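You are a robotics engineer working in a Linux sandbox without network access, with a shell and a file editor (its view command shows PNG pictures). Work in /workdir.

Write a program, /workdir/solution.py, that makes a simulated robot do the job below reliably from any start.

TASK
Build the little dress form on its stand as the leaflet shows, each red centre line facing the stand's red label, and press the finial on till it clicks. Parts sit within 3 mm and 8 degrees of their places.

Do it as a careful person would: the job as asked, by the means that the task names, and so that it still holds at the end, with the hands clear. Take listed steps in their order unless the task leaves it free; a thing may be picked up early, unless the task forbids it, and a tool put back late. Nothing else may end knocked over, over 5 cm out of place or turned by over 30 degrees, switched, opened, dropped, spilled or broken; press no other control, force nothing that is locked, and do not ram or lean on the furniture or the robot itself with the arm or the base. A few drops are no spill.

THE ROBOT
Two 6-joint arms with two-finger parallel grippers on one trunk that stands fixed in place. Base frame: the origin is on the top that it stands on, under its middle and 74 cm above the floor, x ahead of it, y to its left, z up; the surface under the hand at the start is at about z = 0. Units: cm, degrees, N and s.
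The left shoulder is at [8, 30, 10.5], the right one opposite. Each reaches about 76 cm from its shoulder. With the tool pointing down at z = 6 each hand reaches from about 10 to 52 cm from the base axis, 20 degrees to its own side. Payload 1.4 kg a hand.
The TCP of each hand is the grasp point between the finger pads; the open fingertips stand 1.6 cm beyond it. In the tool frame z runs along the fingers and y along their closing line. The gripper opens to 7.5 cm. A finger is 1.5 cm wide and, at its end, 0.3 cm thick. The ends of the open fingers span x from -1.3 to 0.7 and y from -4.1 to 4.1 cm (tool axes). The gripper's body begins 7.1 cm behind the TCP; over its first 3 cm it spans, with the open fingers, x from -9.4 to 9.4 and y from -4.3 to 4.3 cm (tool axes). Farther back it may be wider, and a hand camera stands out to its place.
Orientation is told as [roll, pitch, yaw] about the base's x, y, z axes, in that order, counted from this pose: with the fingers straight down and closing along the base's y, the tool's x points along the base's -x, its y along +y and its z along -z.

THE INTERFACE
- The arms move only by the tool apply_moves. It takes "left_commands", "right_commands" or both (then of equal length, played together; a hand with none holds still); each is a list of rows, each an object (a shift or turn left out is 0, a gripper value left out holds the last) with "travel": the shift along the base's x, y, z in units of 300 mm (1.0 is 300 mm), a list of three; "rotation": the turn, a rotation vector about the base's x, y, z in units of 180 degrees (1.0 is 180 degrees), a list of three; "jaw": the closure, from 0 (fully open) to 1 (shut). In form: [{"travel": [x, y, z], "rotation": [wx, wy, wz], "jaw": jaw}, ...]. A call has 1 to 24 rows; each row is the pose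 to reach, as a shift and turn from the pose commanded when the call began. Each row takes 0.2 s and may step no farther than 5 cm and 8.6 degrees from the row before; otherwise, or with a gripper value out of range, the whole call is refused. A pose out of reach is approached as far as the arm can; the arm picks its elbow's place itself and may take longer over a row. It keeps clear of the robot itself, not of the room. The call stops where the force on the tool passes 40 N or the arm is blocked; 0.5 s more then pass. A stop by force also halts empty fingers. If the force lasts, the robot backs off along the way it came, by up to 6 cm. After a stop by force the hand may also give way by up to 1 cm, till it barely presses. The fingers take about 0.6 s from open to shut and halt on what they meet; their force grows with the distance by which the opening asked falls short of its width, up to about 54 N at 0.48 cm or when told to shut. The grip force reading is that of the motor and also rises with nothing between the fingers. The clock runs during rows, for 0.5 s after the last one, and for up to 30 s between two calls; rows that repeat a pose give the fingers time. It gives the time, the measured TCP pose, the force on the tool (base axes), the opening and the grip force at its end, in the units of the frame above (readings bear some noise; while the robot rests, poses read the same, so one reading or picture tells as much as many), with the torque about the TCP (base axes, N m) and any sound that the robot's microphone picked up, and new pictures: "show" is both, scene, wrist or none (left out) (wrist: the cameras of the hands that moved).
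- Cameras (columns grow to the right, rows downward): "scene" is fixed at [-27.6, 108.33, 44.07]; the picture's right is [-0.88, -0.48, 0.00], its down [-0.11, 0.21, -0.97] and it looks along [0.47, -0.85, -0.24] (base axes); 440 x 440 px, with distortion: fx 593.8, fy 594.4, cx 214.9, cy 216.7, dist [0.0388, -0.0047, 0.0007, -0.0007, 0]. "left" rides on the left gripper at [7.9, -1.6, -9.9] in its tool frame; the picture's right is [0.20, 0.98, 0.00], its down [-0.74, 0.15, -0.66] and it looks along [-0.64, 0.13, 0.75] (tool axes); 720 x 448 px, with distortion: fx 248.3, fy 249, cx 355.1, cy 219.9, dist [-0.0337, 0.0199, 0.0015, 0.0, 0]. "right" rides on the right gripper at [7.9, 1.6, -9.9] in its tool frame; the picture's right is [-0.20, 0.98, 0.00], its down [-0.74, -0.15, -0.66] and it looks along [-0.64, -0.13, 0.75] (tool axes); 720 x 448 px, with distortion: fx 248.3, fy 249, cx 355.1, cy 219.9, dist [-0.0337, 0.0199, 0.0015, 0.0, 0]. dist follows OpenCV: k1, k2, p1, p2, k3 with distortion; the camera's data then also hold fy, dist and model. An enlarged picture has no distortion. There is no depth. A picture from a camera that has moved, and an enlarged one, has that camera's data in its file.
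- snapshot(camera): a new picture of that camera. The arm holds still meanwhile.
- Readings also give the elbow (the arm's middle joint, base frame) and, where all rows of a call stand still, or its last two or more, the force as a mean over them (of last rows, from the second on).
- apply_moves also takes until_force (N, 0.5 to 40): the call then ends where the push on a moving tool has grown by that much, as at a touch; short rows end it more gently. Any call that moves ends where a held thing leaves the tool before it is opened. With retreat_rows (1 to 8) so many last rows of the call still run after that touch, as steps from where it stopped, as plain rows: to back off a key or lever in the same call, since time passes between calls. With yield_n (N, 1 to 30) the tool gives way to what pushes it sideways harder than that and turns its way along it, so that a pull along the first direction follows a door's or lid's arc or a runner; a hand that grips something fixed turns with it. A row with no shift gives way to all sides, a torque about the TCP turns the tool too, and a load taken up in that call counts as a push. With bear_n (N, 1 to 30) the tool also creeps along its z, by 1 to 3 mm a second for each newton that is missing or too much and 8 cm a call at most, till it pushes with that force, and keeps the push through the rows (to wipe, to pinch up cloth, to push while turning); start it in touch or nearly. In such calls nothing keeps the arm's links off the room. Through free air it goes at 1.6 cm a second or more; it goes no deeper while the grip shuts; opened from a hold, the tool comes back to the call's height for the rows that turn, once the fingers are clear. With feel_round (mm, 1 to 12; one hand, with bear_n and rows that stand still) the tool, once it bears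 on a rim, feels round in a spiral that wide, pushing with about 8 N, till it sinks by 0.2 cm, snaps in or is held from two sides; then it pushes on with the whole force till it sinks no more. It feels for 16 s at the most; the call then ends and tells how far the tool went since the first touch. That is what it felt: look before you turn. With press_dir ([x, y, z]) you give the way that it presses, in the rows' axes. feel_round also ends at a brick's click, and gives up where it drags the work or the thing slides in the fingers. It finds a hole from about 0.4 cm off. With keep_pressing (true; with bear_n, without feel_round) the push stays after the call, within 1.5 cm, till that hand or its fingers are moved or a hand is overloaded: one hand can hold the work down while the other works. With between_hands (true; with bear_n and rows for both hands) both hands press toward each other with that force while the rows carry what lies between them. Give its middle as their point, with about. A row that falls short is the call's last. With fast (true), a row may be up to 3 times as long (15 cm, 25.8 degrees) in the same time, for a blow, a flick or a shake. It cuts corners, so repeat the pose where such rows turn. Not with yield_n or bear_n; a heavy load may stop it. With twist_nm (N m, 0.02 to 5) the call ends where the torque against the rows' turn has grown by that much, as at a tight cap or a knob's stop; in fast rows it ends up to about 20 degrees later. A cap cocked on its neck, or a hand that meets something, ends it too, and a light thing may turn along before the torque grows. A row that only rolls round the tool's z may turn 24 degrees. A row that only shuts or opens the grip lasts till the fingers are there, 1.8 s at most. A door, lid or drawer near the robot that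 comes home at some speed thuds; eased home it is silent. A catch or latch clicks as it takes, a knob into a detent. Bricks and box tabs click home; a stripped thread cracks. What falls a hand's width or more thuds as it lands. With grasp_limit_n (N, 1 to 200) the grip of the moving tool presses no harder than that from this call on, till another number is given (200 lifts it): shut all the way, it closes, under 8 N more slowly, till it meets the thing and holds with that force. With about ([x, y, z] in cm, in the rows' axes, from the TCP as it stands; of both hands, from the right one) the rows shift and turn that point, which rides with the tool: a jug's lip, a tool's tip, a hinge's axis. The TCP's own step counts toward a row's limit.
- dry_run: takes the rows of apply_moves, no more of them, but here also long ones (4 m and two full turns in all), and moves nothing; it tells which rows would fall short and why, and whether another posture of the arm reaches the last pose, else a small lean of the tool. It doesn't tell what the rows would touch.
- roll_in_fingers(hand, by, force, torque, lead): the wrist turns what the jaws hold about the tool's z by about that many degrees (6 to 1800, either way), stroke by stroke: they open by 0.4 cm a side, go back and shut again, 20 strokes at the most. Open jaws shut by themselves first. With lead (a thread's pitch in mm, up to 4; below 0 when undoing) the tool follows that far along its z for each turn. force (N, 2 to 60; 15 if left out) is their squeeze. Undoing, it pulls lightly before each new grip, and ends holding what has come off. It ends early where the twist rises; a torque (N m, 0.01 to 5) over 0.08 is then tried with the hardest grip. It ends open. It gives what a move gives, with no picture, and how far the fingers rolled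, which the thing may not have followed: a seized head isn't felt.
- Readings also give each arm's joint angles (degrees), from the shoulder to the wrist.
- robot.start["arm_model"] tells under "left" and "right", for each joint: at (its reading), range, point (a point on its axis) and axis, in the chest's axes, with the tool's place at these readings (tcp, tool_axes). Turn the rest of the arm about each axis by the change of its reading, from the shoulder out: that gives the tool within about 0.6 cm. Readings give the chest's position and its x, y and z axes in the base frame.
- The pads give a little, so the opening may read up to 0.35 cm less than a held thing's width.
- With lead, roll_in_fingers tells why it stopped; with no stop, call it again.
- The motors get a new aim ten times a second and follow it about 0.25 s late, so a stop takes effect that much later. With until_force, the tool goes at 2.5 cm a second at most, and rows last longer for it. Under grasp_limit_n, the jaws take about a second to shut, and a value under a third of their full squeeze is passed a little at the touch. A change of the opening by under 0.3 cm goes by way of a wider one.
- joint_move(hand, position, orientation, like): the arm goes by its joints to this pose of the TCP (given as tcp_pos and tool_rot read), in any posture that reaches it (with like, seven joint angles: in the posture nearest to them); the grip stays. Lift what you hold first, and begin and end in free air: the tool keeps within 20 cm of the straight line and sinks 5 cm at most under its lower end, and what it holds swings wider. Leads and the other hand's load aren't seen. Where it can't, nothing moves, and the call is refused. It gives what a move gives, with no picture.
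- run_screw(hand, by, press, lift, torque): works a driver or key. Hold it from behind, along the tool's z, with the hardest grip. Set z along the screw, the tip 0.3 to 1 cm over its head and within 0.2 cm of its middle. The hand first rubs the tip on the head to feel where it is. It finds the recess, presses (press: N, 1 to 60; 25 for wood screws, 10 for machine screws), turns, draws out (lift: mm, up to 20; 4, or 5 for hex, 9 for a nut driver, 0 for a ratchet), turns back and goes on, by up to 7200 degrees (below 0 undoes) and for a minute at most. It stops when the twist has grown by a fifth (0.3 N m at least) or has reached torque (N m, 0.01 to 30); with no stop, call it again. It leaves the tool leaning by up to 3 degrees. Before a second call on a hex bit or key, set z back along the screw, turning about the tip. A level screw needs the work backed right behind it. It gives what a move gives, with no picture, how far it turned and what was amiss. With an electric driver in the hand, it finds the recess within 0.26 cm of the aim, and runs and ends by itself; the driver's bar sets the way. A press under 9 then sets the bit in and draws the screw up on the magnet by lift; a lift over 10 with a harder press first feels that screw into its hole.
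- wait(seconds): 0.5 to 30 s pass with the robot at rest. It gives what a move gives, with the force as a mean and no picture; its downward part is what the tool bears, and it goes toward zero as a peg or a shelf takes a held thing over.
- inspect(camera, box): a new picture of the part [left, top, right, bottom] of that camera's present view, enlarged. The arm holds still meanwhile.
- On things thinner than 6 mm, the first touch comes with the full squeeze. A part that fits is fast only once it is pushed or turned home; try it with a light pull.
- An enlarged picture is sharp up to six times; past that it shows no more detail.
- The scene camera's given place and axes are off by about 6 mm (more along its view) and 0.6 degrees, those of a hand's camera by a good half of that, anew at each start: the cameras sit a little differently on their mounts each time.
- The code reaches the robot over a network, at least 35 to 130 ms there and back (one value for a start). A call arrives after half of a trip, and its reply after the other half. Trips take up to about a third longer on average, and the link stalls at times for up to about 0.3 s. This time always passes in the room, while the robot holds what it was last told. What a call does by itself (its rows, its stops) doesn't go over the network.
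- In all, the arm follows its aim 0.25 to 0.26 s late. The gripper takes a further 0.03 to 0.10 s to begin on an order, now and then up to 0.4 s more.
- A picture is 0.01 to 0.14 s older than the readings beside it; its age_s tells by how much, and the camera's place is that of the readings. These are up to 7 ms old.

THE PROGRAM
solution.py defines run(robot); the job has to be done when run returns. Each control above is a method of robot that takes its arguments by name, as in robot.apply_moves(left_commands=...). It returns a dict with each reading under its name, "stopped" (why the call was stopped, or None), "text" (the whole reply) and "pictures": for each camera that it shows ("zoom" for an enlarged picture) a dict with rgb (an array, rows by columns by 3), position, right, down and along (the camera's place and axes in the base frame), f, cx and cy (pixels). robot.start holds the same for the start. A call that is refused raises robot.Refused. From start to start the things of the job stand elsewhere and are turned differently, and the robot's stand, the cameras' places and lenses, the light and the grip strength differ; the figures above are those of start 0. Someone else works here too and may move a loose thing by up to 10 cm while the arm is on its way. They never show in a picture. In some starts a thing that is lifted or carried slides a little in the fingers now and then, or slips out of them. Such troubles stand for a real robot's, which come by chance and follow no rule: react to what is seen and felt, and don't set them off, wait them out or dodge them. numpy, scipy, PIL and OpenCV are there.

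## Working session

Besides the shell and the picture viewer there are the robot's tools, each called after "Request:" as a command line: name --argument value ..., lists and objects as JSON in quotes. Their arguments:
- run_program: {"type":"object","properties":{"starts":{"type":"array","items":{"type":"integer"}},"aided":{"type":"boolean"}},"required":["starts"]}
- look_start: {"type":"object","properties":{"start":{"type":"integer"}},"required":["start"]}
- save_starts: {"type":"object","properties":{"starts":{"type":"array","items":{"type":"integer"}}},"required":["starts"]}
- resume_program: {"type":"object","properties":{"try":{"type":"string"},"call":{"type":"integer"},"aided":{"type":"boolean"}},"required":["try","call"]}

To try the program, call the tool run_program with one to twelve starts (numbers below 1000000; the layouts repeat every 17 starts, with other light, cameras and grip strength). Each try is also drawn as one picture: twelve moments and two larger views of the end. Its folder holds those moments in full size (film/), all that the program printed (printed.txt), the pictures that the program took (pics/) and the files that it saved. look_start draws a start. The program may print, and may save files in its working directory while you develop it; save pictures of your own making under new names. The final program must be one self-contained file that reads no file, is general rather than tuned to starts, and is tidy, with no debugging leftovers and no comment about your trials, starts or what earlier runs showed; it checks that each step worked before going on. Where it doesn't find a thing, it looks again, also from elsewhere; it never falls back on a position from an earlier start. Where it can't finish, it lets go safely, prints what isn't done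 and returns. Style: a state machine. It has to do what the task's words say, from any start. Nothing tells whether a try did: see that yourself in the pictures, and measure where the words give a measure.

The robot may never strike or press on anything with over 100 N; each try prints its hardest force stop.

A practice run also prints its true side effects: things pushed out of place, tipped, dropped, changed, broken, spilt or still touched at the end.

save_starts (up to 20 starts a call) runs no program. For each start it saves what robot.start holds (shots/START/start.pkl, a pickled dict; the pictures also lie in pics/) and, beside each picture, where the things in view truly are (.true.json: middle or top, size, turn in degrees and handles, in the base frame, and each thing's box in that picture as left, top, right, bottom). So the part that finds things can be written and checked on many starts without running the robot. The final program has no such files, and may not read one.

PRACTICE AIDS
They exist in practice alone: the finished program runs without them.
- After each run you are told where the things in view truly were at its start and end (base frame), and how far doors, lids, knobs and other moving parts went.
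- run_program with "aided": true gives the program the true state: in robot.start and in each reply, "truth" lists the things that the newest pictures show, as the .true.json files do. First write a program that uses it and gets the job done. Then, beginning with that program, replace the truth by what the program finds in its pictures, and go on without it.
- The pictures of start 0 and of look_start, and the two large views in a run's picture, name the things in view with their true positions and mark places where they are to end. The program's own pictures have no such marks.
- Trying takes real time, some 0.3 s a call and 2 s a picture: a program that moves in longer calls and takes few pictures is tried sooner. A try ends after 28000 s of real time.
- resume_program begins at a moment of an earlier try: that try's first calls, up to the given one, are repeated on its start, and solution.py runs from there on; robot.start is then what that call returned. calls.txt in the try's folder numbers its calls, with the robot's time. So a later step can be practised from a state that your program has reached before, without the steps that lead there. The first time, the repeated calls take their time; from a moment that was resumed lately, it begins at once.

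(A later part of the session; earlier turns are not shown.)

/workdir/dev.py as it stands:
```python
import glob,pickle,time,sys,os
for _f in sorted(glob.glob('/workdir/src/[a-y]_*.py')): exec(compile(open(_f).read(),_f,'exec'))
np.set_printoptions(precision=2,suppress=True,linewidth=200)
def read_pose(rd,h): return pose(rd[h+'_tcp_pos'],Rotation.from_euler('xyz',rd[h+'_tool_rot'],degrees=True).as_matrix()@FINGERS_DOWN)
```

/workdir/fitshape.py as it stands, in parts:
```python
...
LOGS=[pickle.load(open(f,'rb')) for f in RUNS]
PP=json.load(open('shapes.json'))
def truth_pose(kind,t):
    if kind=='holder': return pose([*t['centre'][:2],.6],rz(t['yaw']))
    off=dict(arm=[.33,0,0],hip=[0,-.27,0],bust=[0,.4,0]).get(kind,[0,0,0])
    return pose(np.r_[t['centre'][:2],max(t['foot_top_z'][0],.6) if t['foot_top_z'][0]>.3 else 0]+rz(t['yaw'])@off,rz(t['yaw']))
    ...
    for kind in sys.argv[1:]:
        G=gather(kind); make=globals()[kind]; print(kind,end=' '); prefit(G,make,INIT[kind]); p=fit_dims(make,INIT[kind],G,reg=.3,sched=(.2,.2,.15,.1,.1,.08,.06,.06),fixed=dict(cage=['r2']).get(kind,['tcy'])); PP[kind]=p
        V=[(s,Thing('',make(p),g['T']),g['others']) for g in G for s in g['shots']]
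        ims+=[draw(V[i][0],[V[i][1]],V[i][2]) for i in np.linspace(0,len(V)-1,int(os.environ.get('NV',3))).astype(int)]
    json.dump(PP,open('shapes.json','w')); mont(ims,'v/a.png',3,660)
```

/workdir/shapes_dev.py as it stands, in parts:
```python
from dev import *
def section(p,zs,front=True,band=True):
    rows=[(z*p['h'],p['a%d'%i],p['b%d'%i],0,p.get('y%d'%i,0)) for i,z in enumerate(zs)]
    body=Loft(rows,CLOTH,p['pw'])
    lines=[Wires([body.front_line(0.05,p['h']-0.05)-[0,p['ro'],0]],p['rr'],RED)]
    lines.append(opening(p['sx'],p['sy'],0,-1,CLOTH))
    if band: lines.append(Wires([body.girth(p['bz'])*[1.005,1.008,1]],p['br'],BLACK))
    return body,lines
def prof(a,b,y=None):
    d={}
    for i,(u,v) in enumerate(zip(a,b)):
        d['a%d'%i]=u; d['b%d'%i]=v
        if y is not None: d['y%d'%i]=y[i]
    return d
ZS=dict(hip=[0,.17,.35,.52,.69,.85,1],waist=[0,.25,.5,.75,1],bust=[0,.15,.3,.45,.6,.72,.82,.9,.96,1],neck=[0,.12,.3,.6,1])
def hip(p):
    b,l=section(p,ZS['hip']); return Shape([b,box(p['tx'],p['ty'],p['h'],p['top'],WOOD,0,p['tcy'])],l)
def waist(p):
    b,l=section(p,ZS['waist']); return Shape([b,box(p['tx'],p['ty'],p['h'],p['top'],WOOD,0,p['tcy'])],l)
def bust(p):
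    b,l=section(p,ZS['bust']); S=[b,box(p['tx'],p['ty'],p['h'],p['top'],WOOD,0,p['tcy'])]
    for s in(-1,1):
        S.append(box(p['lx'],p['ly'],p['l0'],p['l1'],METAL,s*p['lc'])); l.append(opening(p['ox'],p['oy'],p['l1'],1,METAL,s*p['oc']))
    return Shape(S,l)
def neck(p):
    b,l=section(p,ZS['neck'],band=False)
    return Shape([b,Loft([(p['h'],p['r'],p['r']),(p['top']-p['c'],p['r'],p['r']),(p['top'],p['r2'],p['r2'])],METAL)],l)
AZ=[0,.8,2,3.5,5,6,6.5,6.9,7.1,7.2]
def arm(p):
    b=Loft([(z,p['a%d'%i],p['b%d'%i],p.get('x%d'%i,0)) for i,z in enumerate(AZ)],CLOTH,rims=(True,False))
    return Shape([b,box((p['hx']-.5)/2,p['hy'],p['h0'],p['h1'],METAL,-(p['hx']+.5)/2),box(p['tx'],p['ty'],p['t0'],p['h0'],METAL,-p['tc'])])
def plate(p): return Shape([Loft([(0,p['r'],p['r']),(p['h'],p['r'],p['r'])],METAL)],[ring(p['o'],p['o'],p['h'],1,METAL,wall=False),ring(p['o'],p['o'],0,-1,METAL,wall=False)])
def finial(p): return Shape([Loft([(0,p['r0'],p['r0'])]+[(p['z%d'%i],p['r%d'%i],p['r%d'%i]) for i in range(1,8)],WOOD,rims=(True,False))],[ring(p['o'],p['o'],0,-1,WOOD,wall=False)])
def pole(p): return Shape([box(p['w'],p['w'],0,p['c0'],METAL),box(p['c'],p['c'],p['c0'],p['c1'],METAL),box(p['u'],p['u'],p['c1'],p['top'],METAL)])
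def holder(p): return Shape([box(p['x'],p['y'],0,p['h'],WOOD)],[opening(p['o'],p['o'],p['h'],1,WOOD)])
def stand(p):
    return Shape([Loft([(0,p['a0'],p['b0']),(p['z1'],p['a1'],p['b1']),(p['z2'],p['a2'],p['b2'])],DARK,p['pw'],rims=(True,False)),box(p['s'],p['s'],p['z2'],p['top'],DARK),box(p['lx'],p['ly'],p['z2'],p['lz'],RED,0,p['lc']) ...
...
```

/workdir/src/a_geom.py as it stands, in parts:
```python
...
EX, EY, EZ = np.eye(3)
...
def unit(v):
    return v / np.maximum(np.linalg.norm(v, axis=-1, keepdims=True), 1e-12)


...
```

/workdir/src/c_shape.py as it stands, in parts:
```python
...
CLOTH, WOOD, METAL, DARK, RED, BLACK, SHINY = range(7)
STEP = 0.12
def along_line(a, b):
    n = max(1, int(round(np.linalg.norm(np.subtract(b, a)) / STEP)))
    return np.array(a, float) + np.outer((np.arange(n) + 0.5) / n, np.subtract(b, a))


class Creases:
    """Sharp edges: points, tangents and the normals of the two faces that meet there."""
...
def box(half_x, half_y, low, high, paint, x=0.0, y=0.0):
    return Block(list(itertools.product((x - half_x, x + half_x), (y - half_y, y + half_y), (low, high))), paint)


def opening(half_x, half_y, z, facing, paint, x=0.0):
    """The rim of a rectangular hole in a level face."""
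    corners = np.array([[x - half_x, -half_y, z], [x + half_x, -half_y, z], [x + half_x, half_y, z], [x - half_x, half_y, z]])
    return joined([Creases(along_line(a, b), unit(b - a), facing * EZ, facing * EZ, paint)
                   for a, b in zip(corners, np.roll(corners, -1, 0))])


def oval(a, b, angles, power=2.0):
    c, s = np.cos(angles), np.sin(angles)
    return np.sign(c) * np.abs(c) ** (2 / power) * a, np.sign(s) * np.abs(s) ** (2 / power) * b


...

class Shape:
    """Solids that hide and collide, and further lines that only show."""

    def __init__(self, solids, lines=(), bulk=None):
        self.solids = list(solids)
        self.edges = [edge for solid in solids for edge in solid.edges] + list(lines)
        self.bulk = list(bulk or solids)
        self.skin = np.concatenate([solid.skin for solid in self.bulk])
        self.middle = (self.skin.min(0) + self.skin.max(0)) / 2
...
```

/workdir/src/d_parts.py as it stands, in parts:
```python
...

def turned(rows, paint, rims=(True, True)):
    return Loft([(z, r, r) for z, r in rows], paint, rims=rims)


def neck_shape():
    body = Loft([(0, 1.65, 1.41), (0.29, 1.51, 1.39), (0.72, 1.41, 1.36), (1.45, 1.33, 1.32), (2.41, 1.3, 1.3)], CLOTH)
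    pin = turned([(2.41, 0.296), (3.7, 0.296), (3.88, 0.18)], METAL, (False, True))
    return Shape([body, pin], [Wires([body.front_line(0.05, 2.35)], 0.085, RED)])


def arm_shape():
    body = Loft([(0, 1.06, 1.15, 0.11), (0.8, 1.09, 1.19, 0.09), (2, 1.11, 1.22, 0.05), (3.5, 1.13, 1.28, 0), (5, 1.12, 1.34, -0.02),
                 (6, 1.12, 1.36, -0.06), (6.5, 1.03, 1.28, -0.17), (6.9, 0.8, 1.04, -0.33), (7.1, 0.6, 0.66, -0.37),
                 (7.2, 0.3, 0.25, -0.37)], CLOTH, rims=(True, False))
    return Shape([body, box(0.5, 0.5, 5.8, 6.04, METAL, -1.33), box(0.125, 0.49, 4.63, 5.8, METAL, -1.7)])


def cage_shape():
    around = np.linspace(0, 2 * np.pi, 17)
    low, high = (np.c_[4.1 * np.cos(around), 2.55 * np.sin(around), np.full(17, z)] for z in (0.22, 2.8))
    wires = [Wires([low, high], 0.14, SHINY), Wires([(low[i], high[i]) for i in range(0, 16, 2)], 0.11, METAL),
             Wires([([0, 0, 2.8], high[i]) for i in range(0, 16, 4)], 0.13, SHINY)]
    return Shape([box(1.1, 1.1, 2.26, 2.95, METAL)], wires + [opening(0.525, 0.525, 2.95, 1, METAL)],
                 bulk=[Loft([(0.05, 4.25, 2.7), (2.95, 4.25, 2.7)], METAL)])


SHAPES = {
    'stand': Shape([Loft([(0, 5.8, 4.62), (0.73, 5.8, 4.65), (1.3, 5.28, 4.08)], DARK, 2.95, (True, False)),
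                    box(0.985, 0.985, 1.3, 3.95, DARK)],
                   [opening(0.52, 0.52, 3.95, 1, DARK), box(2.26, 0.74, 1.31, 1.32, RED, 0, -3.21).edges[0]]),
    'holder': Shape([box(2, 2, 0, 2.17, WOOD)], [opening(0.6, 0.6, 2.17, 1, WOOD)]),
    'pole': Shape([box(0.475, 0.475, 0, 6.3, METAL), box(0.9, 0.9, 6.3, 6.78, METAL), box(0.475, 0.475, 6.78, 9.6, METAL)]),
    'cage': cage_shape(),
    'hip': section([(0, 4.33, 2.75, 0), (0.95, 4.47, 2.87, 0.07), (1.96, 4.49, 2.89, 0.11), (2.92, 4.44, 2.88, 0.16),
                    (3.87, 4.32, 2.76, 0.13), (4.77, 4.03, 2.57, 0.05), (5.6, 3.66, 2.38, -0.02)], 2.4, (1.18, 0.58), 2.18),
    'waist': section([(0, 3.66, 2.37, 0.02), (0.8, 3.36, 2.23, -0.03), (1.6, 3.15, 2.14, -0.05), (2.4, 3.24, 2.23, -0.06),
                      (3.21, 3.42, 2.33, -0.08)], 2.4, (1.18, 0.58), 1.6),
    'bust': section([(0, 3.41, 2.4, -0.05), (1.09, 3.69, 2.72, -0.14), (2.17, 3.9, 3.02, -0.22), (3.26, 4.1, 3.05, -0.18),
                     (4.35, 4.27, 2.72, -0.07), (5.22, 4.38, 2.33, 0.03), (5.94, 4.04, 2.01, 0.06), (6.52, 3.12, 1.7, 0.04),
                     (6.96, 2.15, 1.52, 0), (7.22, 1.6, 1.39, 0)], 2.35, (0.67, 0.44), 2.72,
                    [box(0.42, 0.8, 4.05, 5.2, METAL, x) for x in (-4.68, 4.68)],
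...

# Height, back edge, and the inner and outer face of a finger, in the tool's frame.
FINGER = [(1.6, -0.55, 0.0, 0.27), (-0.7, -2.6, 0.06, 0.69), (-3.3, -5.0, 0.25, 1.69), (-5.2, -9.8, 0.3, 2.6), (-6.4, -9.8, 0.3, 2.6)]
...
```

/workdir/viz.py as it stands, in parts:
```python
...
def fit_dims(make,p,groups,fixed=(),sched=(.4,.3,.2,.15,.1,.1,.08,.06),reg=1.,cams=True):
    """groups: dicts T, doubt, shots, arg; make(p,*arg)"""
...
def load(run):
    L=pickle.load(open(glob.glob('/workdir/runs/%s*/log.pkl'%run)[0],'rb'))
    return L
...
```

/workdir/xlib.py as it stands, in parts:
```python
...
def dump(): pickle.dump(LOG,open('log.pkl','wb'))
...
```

```bash
cd /workdir && python3 - <<'E'
s=open('src/c_shape.py').read()
a=s.index("def oval(");b=s.index("class Shape:")
s=s[:a]+'''def oval(a, front, back, angles, power=2.0):
    c, s = np.cos(angles), np.sin(angles)
    return np.sign(c) * np.abs(c) ** (2 / power) * a, np.abs(s) ** (2 / power) * np.where(s < 0, -front, back)


def ring(row, facing, paint, power=2.0, wall=True):
    """The edge of a level oval face or hole, given like a row of a loft."""
    z, a, front, back, x = row
    fine = np.c_[(*oval(a, front, back, np.linspace(0, 2 * np.pi, 721), power), np.zeros(721))] + [x, 0, z]
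    length = np.r_[0, np.cumsum(np.linalg.norm(np.diff(fine, axis=0), axis=1))]
    marks = np.linspace(0, length[-1], max(16, int(length[-1] / STEP)), endpoint=False)
    points = np.stack([np.interp(marks, length, column) for column in fine.T], 1)
    tangents = unit(np.roll(points, -1, 0) - np.roll(points, 1, 0))
    return Creases(points, tangents, facing * EZ, np.cross(tangents, EZ) if wall else facing * EZ, paint)


def bore(radius, z, facing, paint):
    return ring((z, radius, radius, radius, 0), facing, paint, wall=False)


class Loft:
    """A solid through level ovals: rows of height, half width, depth to the front and to the back, and shift in x."""

    def __init__(self, rows, paint, power=2.0, rims=(True, True)):
        rows = np.array([list(row) + [0] * (5 - len(row)) for row in rows], float)
        self.rows, self.paint, self.power = rows, paint, power
        length = np.r_[0, np.cumsum(np.linalg.norm(np.diff(rows[:, :2], axis=0), axis=1))]
        count = max(4, int(length[-1] / STEP))
        z = np.interp((np.arange(count) + 0.5) / count * length[-1], length, rows[:, 0])
        self.mesh = self.girth(z[:, None], int(np.clip(rows[:, 1:4].max() * 24, 32, 96)))[:, :-1]
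        self.normals = unit(np.cross(np.roll(self.mesh, -1, 1) - np.roll(self.mesh, 1, 1), np.gradient(self.mesh, axis=0)))
        self.offsets = (self.mesh * self.normals).sum(-1)
        ends = [ring(rows[0], -1, paint, power), ring(rows[-1], 1, paint, power)]
        self.edges = [self] + [end for end, drawn in zip(ends, rims) if drawn]
        self.skin = np.concatenate([self.mesh[2::4, ::4].reshape(-1, 3)] + [end.points[::3] for end in ends])
        self.low, self.high = self.skin.min(0) - 0.05, self.skin.max(0) + 0.05

    def level(self, z):
        return [np.interp(z, self.rows[:, 0], column) for column in self.rows.T[1:]]

    def girth(self, z, count=48):
        a, front, back, x = self.level(z)
        u, v = oval(a, front, back, np.linspace(0, 2 * np.pi, count + 1), self.power)
        return np.stack([u + x, v, z + 0 * u], -1)

    def front_line(self):
        z = np.linspace(0.08, self.rows[-1, 0] - 0.08, 14)
        return np.c_[0 * z, -self.level(z)[1] - 0.03, z]

    def outline(self, eye):
        facing = self.normals @ eye - self.offsets
        points, normals = [], []
        for axis in (0, 1):
            beyond = np.roll(facing, -1, axis)
            crossed = facing * beyond < 0
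            if axis == 0:
                crossed[-1] = False
            t = (facing[crossed] / (facing - beyond)[crossed])[:, None]
            points.append(self.mesh[crossed] * (1 - t) + np.roll(self.mesh, -1, axis)[crossed] * t)
            normals.append(self.normals[crossed] * (1 - t) + np.roll(self.normals, -1, axis)[crossed] * t)
        points = np.concatenate(points)
        return points, unit(np.concatenate(normals)), np.ones(len(points), bool)

    def gap(self, P):
        z = P[..., 2]
        a, front, back, x = self.level(z)
        u, v, b = np.abs(P[..., 0] - x), np.abs(P[..., 1]), np.where(P[..., 1] < 0, front, back)
        level = ((u / a) ** self.power + (v / b) ** self.power) ** (1 / self.power) + 1e-6
        aside = np.maximum(np.hypot(u, v) * (1 - 1 / level), (level - 1) * np.minimum(a, b))
        return np.maximum(aside, np.maximum(self.rows[0, 0] - z, z - self.rows[-1, 0]))

    def hides(self, P, eye):
        D = eye - P
        D = np.where(np.abs(D) < 1e-9, 1e-9, D)
        a, b = (self.low - P) / D, (self.high - P) / D
        enter, leave = np.minimum(a, b).max(1).clip(0), np.maximum(a, b).min(1).clip(None, 1)
        hidden = enter < leave
        t = enter[hidden, None] + (leave - enter)[hidden, None] * np.linspace(0.01, 0.99, 18) ** 1.4
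        hidden[hidden] = (self.gap(P[hidden, None] + t[..., None] * D[hidden, None]) < -0.03).any(1)
        return hidden


class Wires:
    """Round rods along polylines, or with three half sizes for a radius, tapes."""

    def __init__(self, lines, radius, paint):
        pieces = [(a, b) for line in lines for a, b in zip(np.array(line, float), np.array(line, float)[1:])]
        points = [along_line(a, b)[::2] for a, b in pieces]
        self.tangents = np.concatenate([np.tile(unit(b - a), (len(p), 1)) for (a, b), p in zip(pieces, points)])
        self.points, self.radius, self.paint = np.concatenate(points), np.array(radius), paint

    def outline(self, eye):
        N = unit(np.cross(self.tangents, self.points - eye))
        N, points = np.r_[N, -N], np.r_[self.points, self.points]
        return points + self.radius * (np.sign(N) if self.radius.ndim else N), N, np.ones(len(N), bool)


'''+s[b:]
open('src/c_shape.py','w').write(s)

import json
PP=json.load(open('shapes.json'))
new='''from dev import *
ZS=dict(hip=[0,.1,.2,.3,.4,.5,.6,.7,.8,.9,1],waist=[0,.17,.33,.5,.67,.83,1],bust=[0,.1,.2,.28,.36,.44,.52,.6,.68,.75,.82,.88,.94,1],neck=[0,.12,.3,.6,1])
def rows(p,kind): return [(z*p['h'],p['a%d'%i],p['f%d'%i],p['b%d'%i] if kind!='neck' else p['f%d'%i]) for i,z in enumerate(ZS[kind])]
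def section(p,kind):
    body=Loft(rows(p,kind),CLOTH,p['pw'])
    lines=[Wires([body.front_line()],(p['rr'],p['rt'],0),RED),opening(p['sx'],p['sy'],0,-1,CLOTH)]
    if kind!='neck': lines.append(Wires([body.girth(p['bz'])*[1.005,1.008,1]],(0,0,p['br']),BLACK))
    return body,lines
def hip(p):
    b,l=section(p,'hip'); return Shape([b,box(p['tx'],p['ty'],p['h'],p['top'],WOOD)],l)
def waist(p):
    b,l=section(p,'waist'); return Shape([b,box(p['tx'],p['ty'],p['h'],p['top'],WOOD)],l)
def bust(p):
    b,l=section(p,'bust'); S=[b,box(p['tx'],p['ty'],p['h'],p['top'],WOOD)]
    for s in(-1,1):
        S.append(box(p['lx'],p['ly'],p['l0'],p['l1'],METAL,s*p['lc'])); l.append(opening(p['ox'],p['oy'],p['l1'],1,METAL,s*p['oc']))
    return Shape(S,l)
def neck(p):
    b,l=section(p,'neck')
    return Shape([b,turned([(p['h'],p['r']),(p['top']-p['c'],p['r']),(p['top'],p['r2'])],METAL,(False,True))],l)
AZ=[0,.8,2,3.5,5,6,6.5,6.9,7.1,7.2]
def arm(p):
    b=Loft([(z,p['a%d'%i],p['b%d'%i],p['b%d'%i],p.get('x%d'%i,0)) for i,z in enumerate(AZ)],CLOTH,rims=(True,False))
    return Shape([b,box((p['hx']-.9)/2,p['hy'],p['h0'],p['h1'],METAL,-(p['hx']+.9)/2),box(p['tx'],p['ty'],p['t0'],p['h0'],METAL,-p['tc'])])
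def plate(p): return Shape([turned([(0,p['r']),(p['h'],p['r'])],METAL)],[bore(p['o'],p['h'],1,METAL),bore(p['o'],0,-1,METAL)])
def finial(p): return Shape([turned([(0,p['r0'])]+[(p['z%d'%i],p['r%d'%i]) for i in range(1,8)],WOOD,(True,False))],[bore(p['o'],0,-1,WOOD)])
def pole(p): return Shape([box(p['w'],p['w'],0,p['c0'],METAL),box(p['c'],p['c'],p['c0'],p['c1'],METAL),box(p['u'],p['u'],p['c1'],p['top'],METAL)])
def holder(p): return Shape([box(p['x'],p['y'],0,p['h'],WOOD)],[opening(p['o'],p['o'],p['h'],1,WOOD)])
def stand(p):
    return Shape([Loft([(0,p['a0'],p['b0'],p['b0']),(p['z1'],p['a1'],p['b1'],p['b1']),(p['z2'],p['a2'],p['b2'],p['b2'])],DARK,p['pw'],rims=(True,False)),box(p['s'],p['s'],p['z2'],p['top'],DARK)],[opening(p['o'],p['o'],p['top'],1,DARK),box(p['lx'],p['ly'],p['lz']-.01,p['lz'],RED,0,p['lc']).edges[0]])
def cage(p):
    t=np.linspace(0,2*np.pi,17); lo=np.c_[p['a0']*np.cos(t),p['b0']*np.sin(t),0*t+p['z0']]; hi=np.c_[p['a1']*np.cos(t),p['b1']*np.sin(t),0*t+p['z1']]
    return Shape([box(p['hub'],p['hub'],p['h0'],p['h1'],METAL)],[opening(p['o'],p['o'],p['h1'],1,METAL),opening(p['o'],p['o'],p['h0'],-1,METAL),Wires([lo,hi],p['r'],SHINY),Wires([[lo[i],hi[i]] for i in range(0,16,2)],p['r2'],METAL),Wires([[[0,0,p['sz']],[*hi[i,:2],p['sz']]] for i in range(0,16,4)],p['r3'],SHINY)],bulk=[Loft([(0,4.4,2.8,2.8),(3.1,4.3,2.7,2.7)],METAL)])
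import json
INIT=json.load(open('/workdir/init.json'))
'''
import numpy as np
old=dict(hip=[0,.17,.35,.52,.69,.85,1],waist=[0,.25,.5,.75,1],bust=[0,.15,.3,.45,.6,.72,.82,.9,.96,1],neck=[0,.12,.3,.6,1])
ZS=dict(hip=[0,.1,.2,.3,.4,.5,.6,.7,.8,.9,1],waist=[0,.17,.33,.5,.67,.83,1],bust=[0,.1,.2,.28,.36,.44,.52,.6,.68,.75,.82,.88,.94,1],neck=[0,.12,.3,.6,1])
for k in old:
    p=PP[k]; n=len(old[k]); A,B,Y=([p.pop('%s%d'%(c,i),0) for i in range(n)] for c in 'aby')
    for i,z in enumerate(ZS[k]):
        a,b,y=(np.interp(z,old[k],v) for v in (A,B,Y)); p['a%d'%i]=a; p['f%d'%i]=b-y
        if k!='neck': p['b%d'%i]=b+y
    p.pop('tcy',0); p.pop('ro'); p['rr']=.1; p['rt']=.04
    if k!='neck': p['br']=.07; p['pw']=2.4
json.dump(PP,open('init.json','w'))
open('shapes_dev.py','w').write(new)
s=open('src/d_parts.py').read()
s=s[:s.index("def section(")]+'''def turned(rows, paint, rims=(True, True)):
    return Loft([(z, r, r, r) for z, r in rows], paint, rims=rims)


def section(rows, band, tenon, socket, solids=(), lines=()):
    """A cloth section with its red centre line, its black tape, the tenon on top and the socket below."""
    body = Loft(rows, CLOTH, 2.4)
    marks = [Wires([body.front_line()], (0.1, 0.04, 0), RED), Wires([body.girth(band) * [1.005, 1.008, 1]], (0, 0, 0.07), BLACK),
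             opening(*socket, 0, -1, CLOTH)]
    return Shape([body, box(*tenon, rows[-1][0], rows[-1][0] + 1.17, WOOD), *solids], marks + list(lines))


def neck_shape():
    body = Loft([(z, a, b, b) for z, a, b in
                 [(0, 1.65, 1.43), (0.29, 1.5, 1.4), (0.72, 1.42, 1.37), (1.45, 1.33, 1.33), (2.41, 1.31, 1.31)]], CLOTH)
    pin = turned([(2.41, 0.3), (3.71, 0.3), (3.87, 0.18)], METAL, (False, True))
    return Shape([body, pin], [Wires([body.front_line()], (0.1, 0.04, 0), RED), opening(0.725, 0.475, 0, -1, CLOTH)])


def arm_shape():
    body = Loft([(z, a, b, b, x) for z, a, b, x in
                 [(0, 1.06, 1.15, 0.11), (2, 1.11, 1.22, 0.045), (3.5, 1.13, 1.275, 0), (5, 1.13, 1.335, -0.02),
                  (6, 1.13, 1.36, -0.05), (6.5, 1.03, 1.275, -0.17), (6.9, 0.81, 1.06, -0.33), (7.1, 0.54, 0.67, -0.5),
                  (7.2, 0.24, 0.25, -0.5)]], CLOTH, rims=(True, False))
    return Shape([body, box(0.465, 0.495, 5.84, 6.06, METAL, -1.365), box(0.13, 0.485, 4.63, 5.84, METAL, -1.7)])


def cage_shape():
    around = np.linspace(0, 2 * np.pi, 17)
    low, high = (np.c_[4.1 * np.cos(around), 2.55 * np.sin(around), np.full(17, z)] for z in (0.23, 2.8))
    wires = [Wires([low, high], 0.14, SHINY), Wires([(low[i], high[i]) for i in range(0, 16, 2)], 0.11, METAL),
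             Wires([([0, 0, 2.78], high[i]) for i in range(0, 16, 4)], 0.13, SHINY)]
    holes = [opening(0.525, 0.525, 2.95, 1, METAL), opening(0.525, 0.525, 2.26, -1, METAL)]
    return Shape([box(1.105, 1.105, 2.26, 2.95, METAL)], wires + holes,
                 bulk=[Loft([(0.05, 4.25, 2.7, 2.7), (2.95, 4.25, 2.7, 2.7)], METAL)])


SHAPES = {
    'stand': Shape([Loft([(0, 5.8, 4.62, 4.62), (0.73, 5.8, 4.65, 4.65), (1.3, 5.28, 4.08, 4.08)], DARK, 2.95, (True, False)),
                    box(0.985, 0.985, 1.3, 3.95, DARK)],
                   [opening(0.52, 0.52, 3.95, 1, DARK), box(2.26, 0.74, 1.31, 1.32, RED, 0, -3.21).edges[0]]),
    'holder': Shape([box(2, 2, 0, 2.17, WOOD)], [opening(0.6, 0.6, 2.17, 1, WOOD)]),
    'pole': Shape([box(0.473, 0.473, 0, 6.3, METAL), box(0.89, 0.89, 6.3, 6.78, METAL), box(0.473, 0.473, 6.78, 9.6, METAL)]),
    'cage': cage_shape(),
    'hip': section([(0,4,3,3),(5,4,3,3)],2.2,(1.18,.58),(.5,.5)),
    'waist': section([(0,4,3,3),(5,4,3,3)],2.2,(1.18,.58),(.5,.5)),
    'bust': section([(0,4,3,3),(5,4,3,3)],2.2,(1.18,.58),(.5,.5)),
    'arm': arm_shape(),
    'neck': neck_shape(),
    'plate': Shape([turned([(0, 1.505), (0.8, 1.505)], METAL)], [bore(0.415, 0, -1, METAL), bore(0.415, 0.8, 1, METAL)]),
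    'finial': Shape([turned([(0, 0.9), (0.8, 0.905), (1.1, 0.65), (1.52, 1.06), (1.68, 1.16), (2.42, 1.145), (2.62, 0.99),
                             (3.02, 0.25)], WOOD, (True, False))], [bore(0.41, 0, -1, WOOD)]),
}

'''+s[s.index("# Height, back edge"):]
open('src/d_parts.py','w').write(s)
s=open('fitshape.py').read()
s=s.replace("def truth_pose","for k in ('hip','waist','bust'): SHAPES[k]=globals()[k](INIT[k])\ndef truth_pose").replace(".get(kind,['tcy'])",".get(kind,[])").replace("p=fit_dims(make,INIT[kind],G,reg=.3,","p=fit_dims(make,INIT[kind],G,reg=1,")
s=s.replace("PP[kind]=p\n","PP[kind]=p\n        if kind in ZS: print([tuple(round(float(v),2) for v in r) for r in rows(p,kind)])\n")
open('fitshape.py','w').write(s)
E
time NV=3 python3 fitshape.py hip waist bust neck
```

```text
hip rms 0.0128 support 0.83 14 sx=0.530 sy=0.530 h=5.626 pw=2.434 rr=0.097 bz=2.212 br=0.083 tx=1.182 ty=0.568 top=6.805 a0=4.311 f0=2.673 b0=2.752 a1=4.430 f1=2.720 b1=2.880 a2=4.491 f2=2.730 b2=2.977 a3=4.491 f3=2.724 b3=3.015 a4=4.492 f4=2.684 b4=3.038 a5=4.479 f5=2.665 b5=3.062 a6=4.428 f6=2.621 b6=3.030 a7=4.295 f7=2.575 b7=2.876 a8=4.126 f8=2.526 b8=2.708 a9=3.901 f9=2.465 b9=2.532 a10=3.659 f10=2.390 b10=2.356 rt=0.036
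[(0.0, 4.31, 2.67, 2.75), (0.56, 4.43, 2.72, 2.88), (1.13, 4.49, 2.73, 2.98), (1.69, 4.49, 2.72, 3.02), (2.25, 4.49, 2.68, 3.04), (2.81, 4.48, 2.67, 3.06), (3.38, 4.43, 2.62, 3.03), (3.94, 4.3, 2.57, 2.88), (4.5, 4.13, 2.53, 2.71), (5.06, 3.9, 2.47, 2.53), (5.63, 3.66, 2.39, 2.36)]
waist rms 0.0101 support 0.91 14 sx=1.225 sy=0.627 h=3.222 pw=2.430 rr=0.093 bz=1.613 br=0.085 tx=1.179 ty=0.578 top=4.389 a0=3.665 f0=2.386 b0=2.360 a1=3.462 f1=2.325 b1=2.228 a2=3.258 f2=2.258 b2=2.114 a3=3.169 f3=2.218 b3=2.058 a4=3.211 f4=2.259 b4=2.088 a5=3.301 f5=2.332 b5=2.147 a6=3.421 f6=2.426 b6=2.213 rt=0.028
[(0.0, 3.66, 2.39, 2.36), (0.55, 3.46, 2.33, 2.23), (1.06, 3.26, 2.26, 2.11), (1.61, 3.17, 2.22, 2.06), (2.16, 3.21, 2.26, 2.09), (2.67, 3.3, 2.33, 2.15), (3.22, 3.42, 2.43, 2.21)]
bust rms 0.0153 support 0.83 20 sx=1.208 sy=0.627 h=7.253 pw=2.425 rr=0.090 bz=2.717 br=0.085 tx=0.671 ty=0.430 top=8.406 lx=0.418 ly=0.793 l0=4.064 l1=5.205 lc=4.685 ox=0.192 oy=0.550 oc=4.668 a0=3.402 f0=2.404 b0=2.218 a1=3.591 f1=2.699 b1=2.302 a2=3.783 f2=3.003 b2=2.381 a3=3.876 f3=3.227 b3=2.449 a4=3.990 f4=3.356 b4=2.485 a5=4.104 f5=3.310 b5=2.508 a6=4.198 f6=3.027 b6=2.514 a7=4.260 f7=2.767 b7=2.503 a8=4.310 f8=2.429 b8=2.393 a9=4.344 f9=2.149 b9=2.274 a10=4.016 f10=1.889 b10=2.055 a11=3.357 f11=1.680 b11=1.814 a12=2.322 f12=1.498 b12=1.562 a13=1.578 f13=1.381 b13=1.394 rt=0.029
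[(0.0, 3.4, 2.4, 2.22), (0.73, 3.59, 2.7, 2.3), (1.45, 3.78, 3.0, 2.38), (2.03, 3.88, 3.23, 2.45), (2.61, 3.99, 3.36, 2.49), (3.19, 4.1, 3.31, 2.51), (3.77, 4.2, 3.03, 2.51), (4.35, 4.26, 2.77, 2.5), (4.93, 4.31, 2.43, 2.39), (5.44, 4.34, 2.15, 2.27), (5.95, 4.02, 1.89, 2.05), (6.38, 3.36, 1.68, 1.81), (6.82, 2.32, 1.5, 1.56), (7.25, 1.58, 1.38, 1.39)]
neck rms 0.0092 support 0.90 13 sx=0.725 sy=0.475 h=2.412 pw=2.004 rr=0.096 r=0.300 r2=0.181 c=0.151 top=3.866 a0=1.648 f0=1.431 a1=1.503 f1=1.388 a2=1.418 f2=1.362 a3=1.333 f3=1.324 a4=1.307 f4=1.311 rt=0.029
[(0.0, 1.65, 1.43, 1.43), (0.29, 1.5, 1.39, 1.39), (0.72, 1.42, 1.36, 1.36), (1.45, 1.33, 1.32, 1.32), (2.41, 1.31, 1.31, 1.31)]
real	0m37.599s
user	0m39.389s
sys	0m0.567s
```

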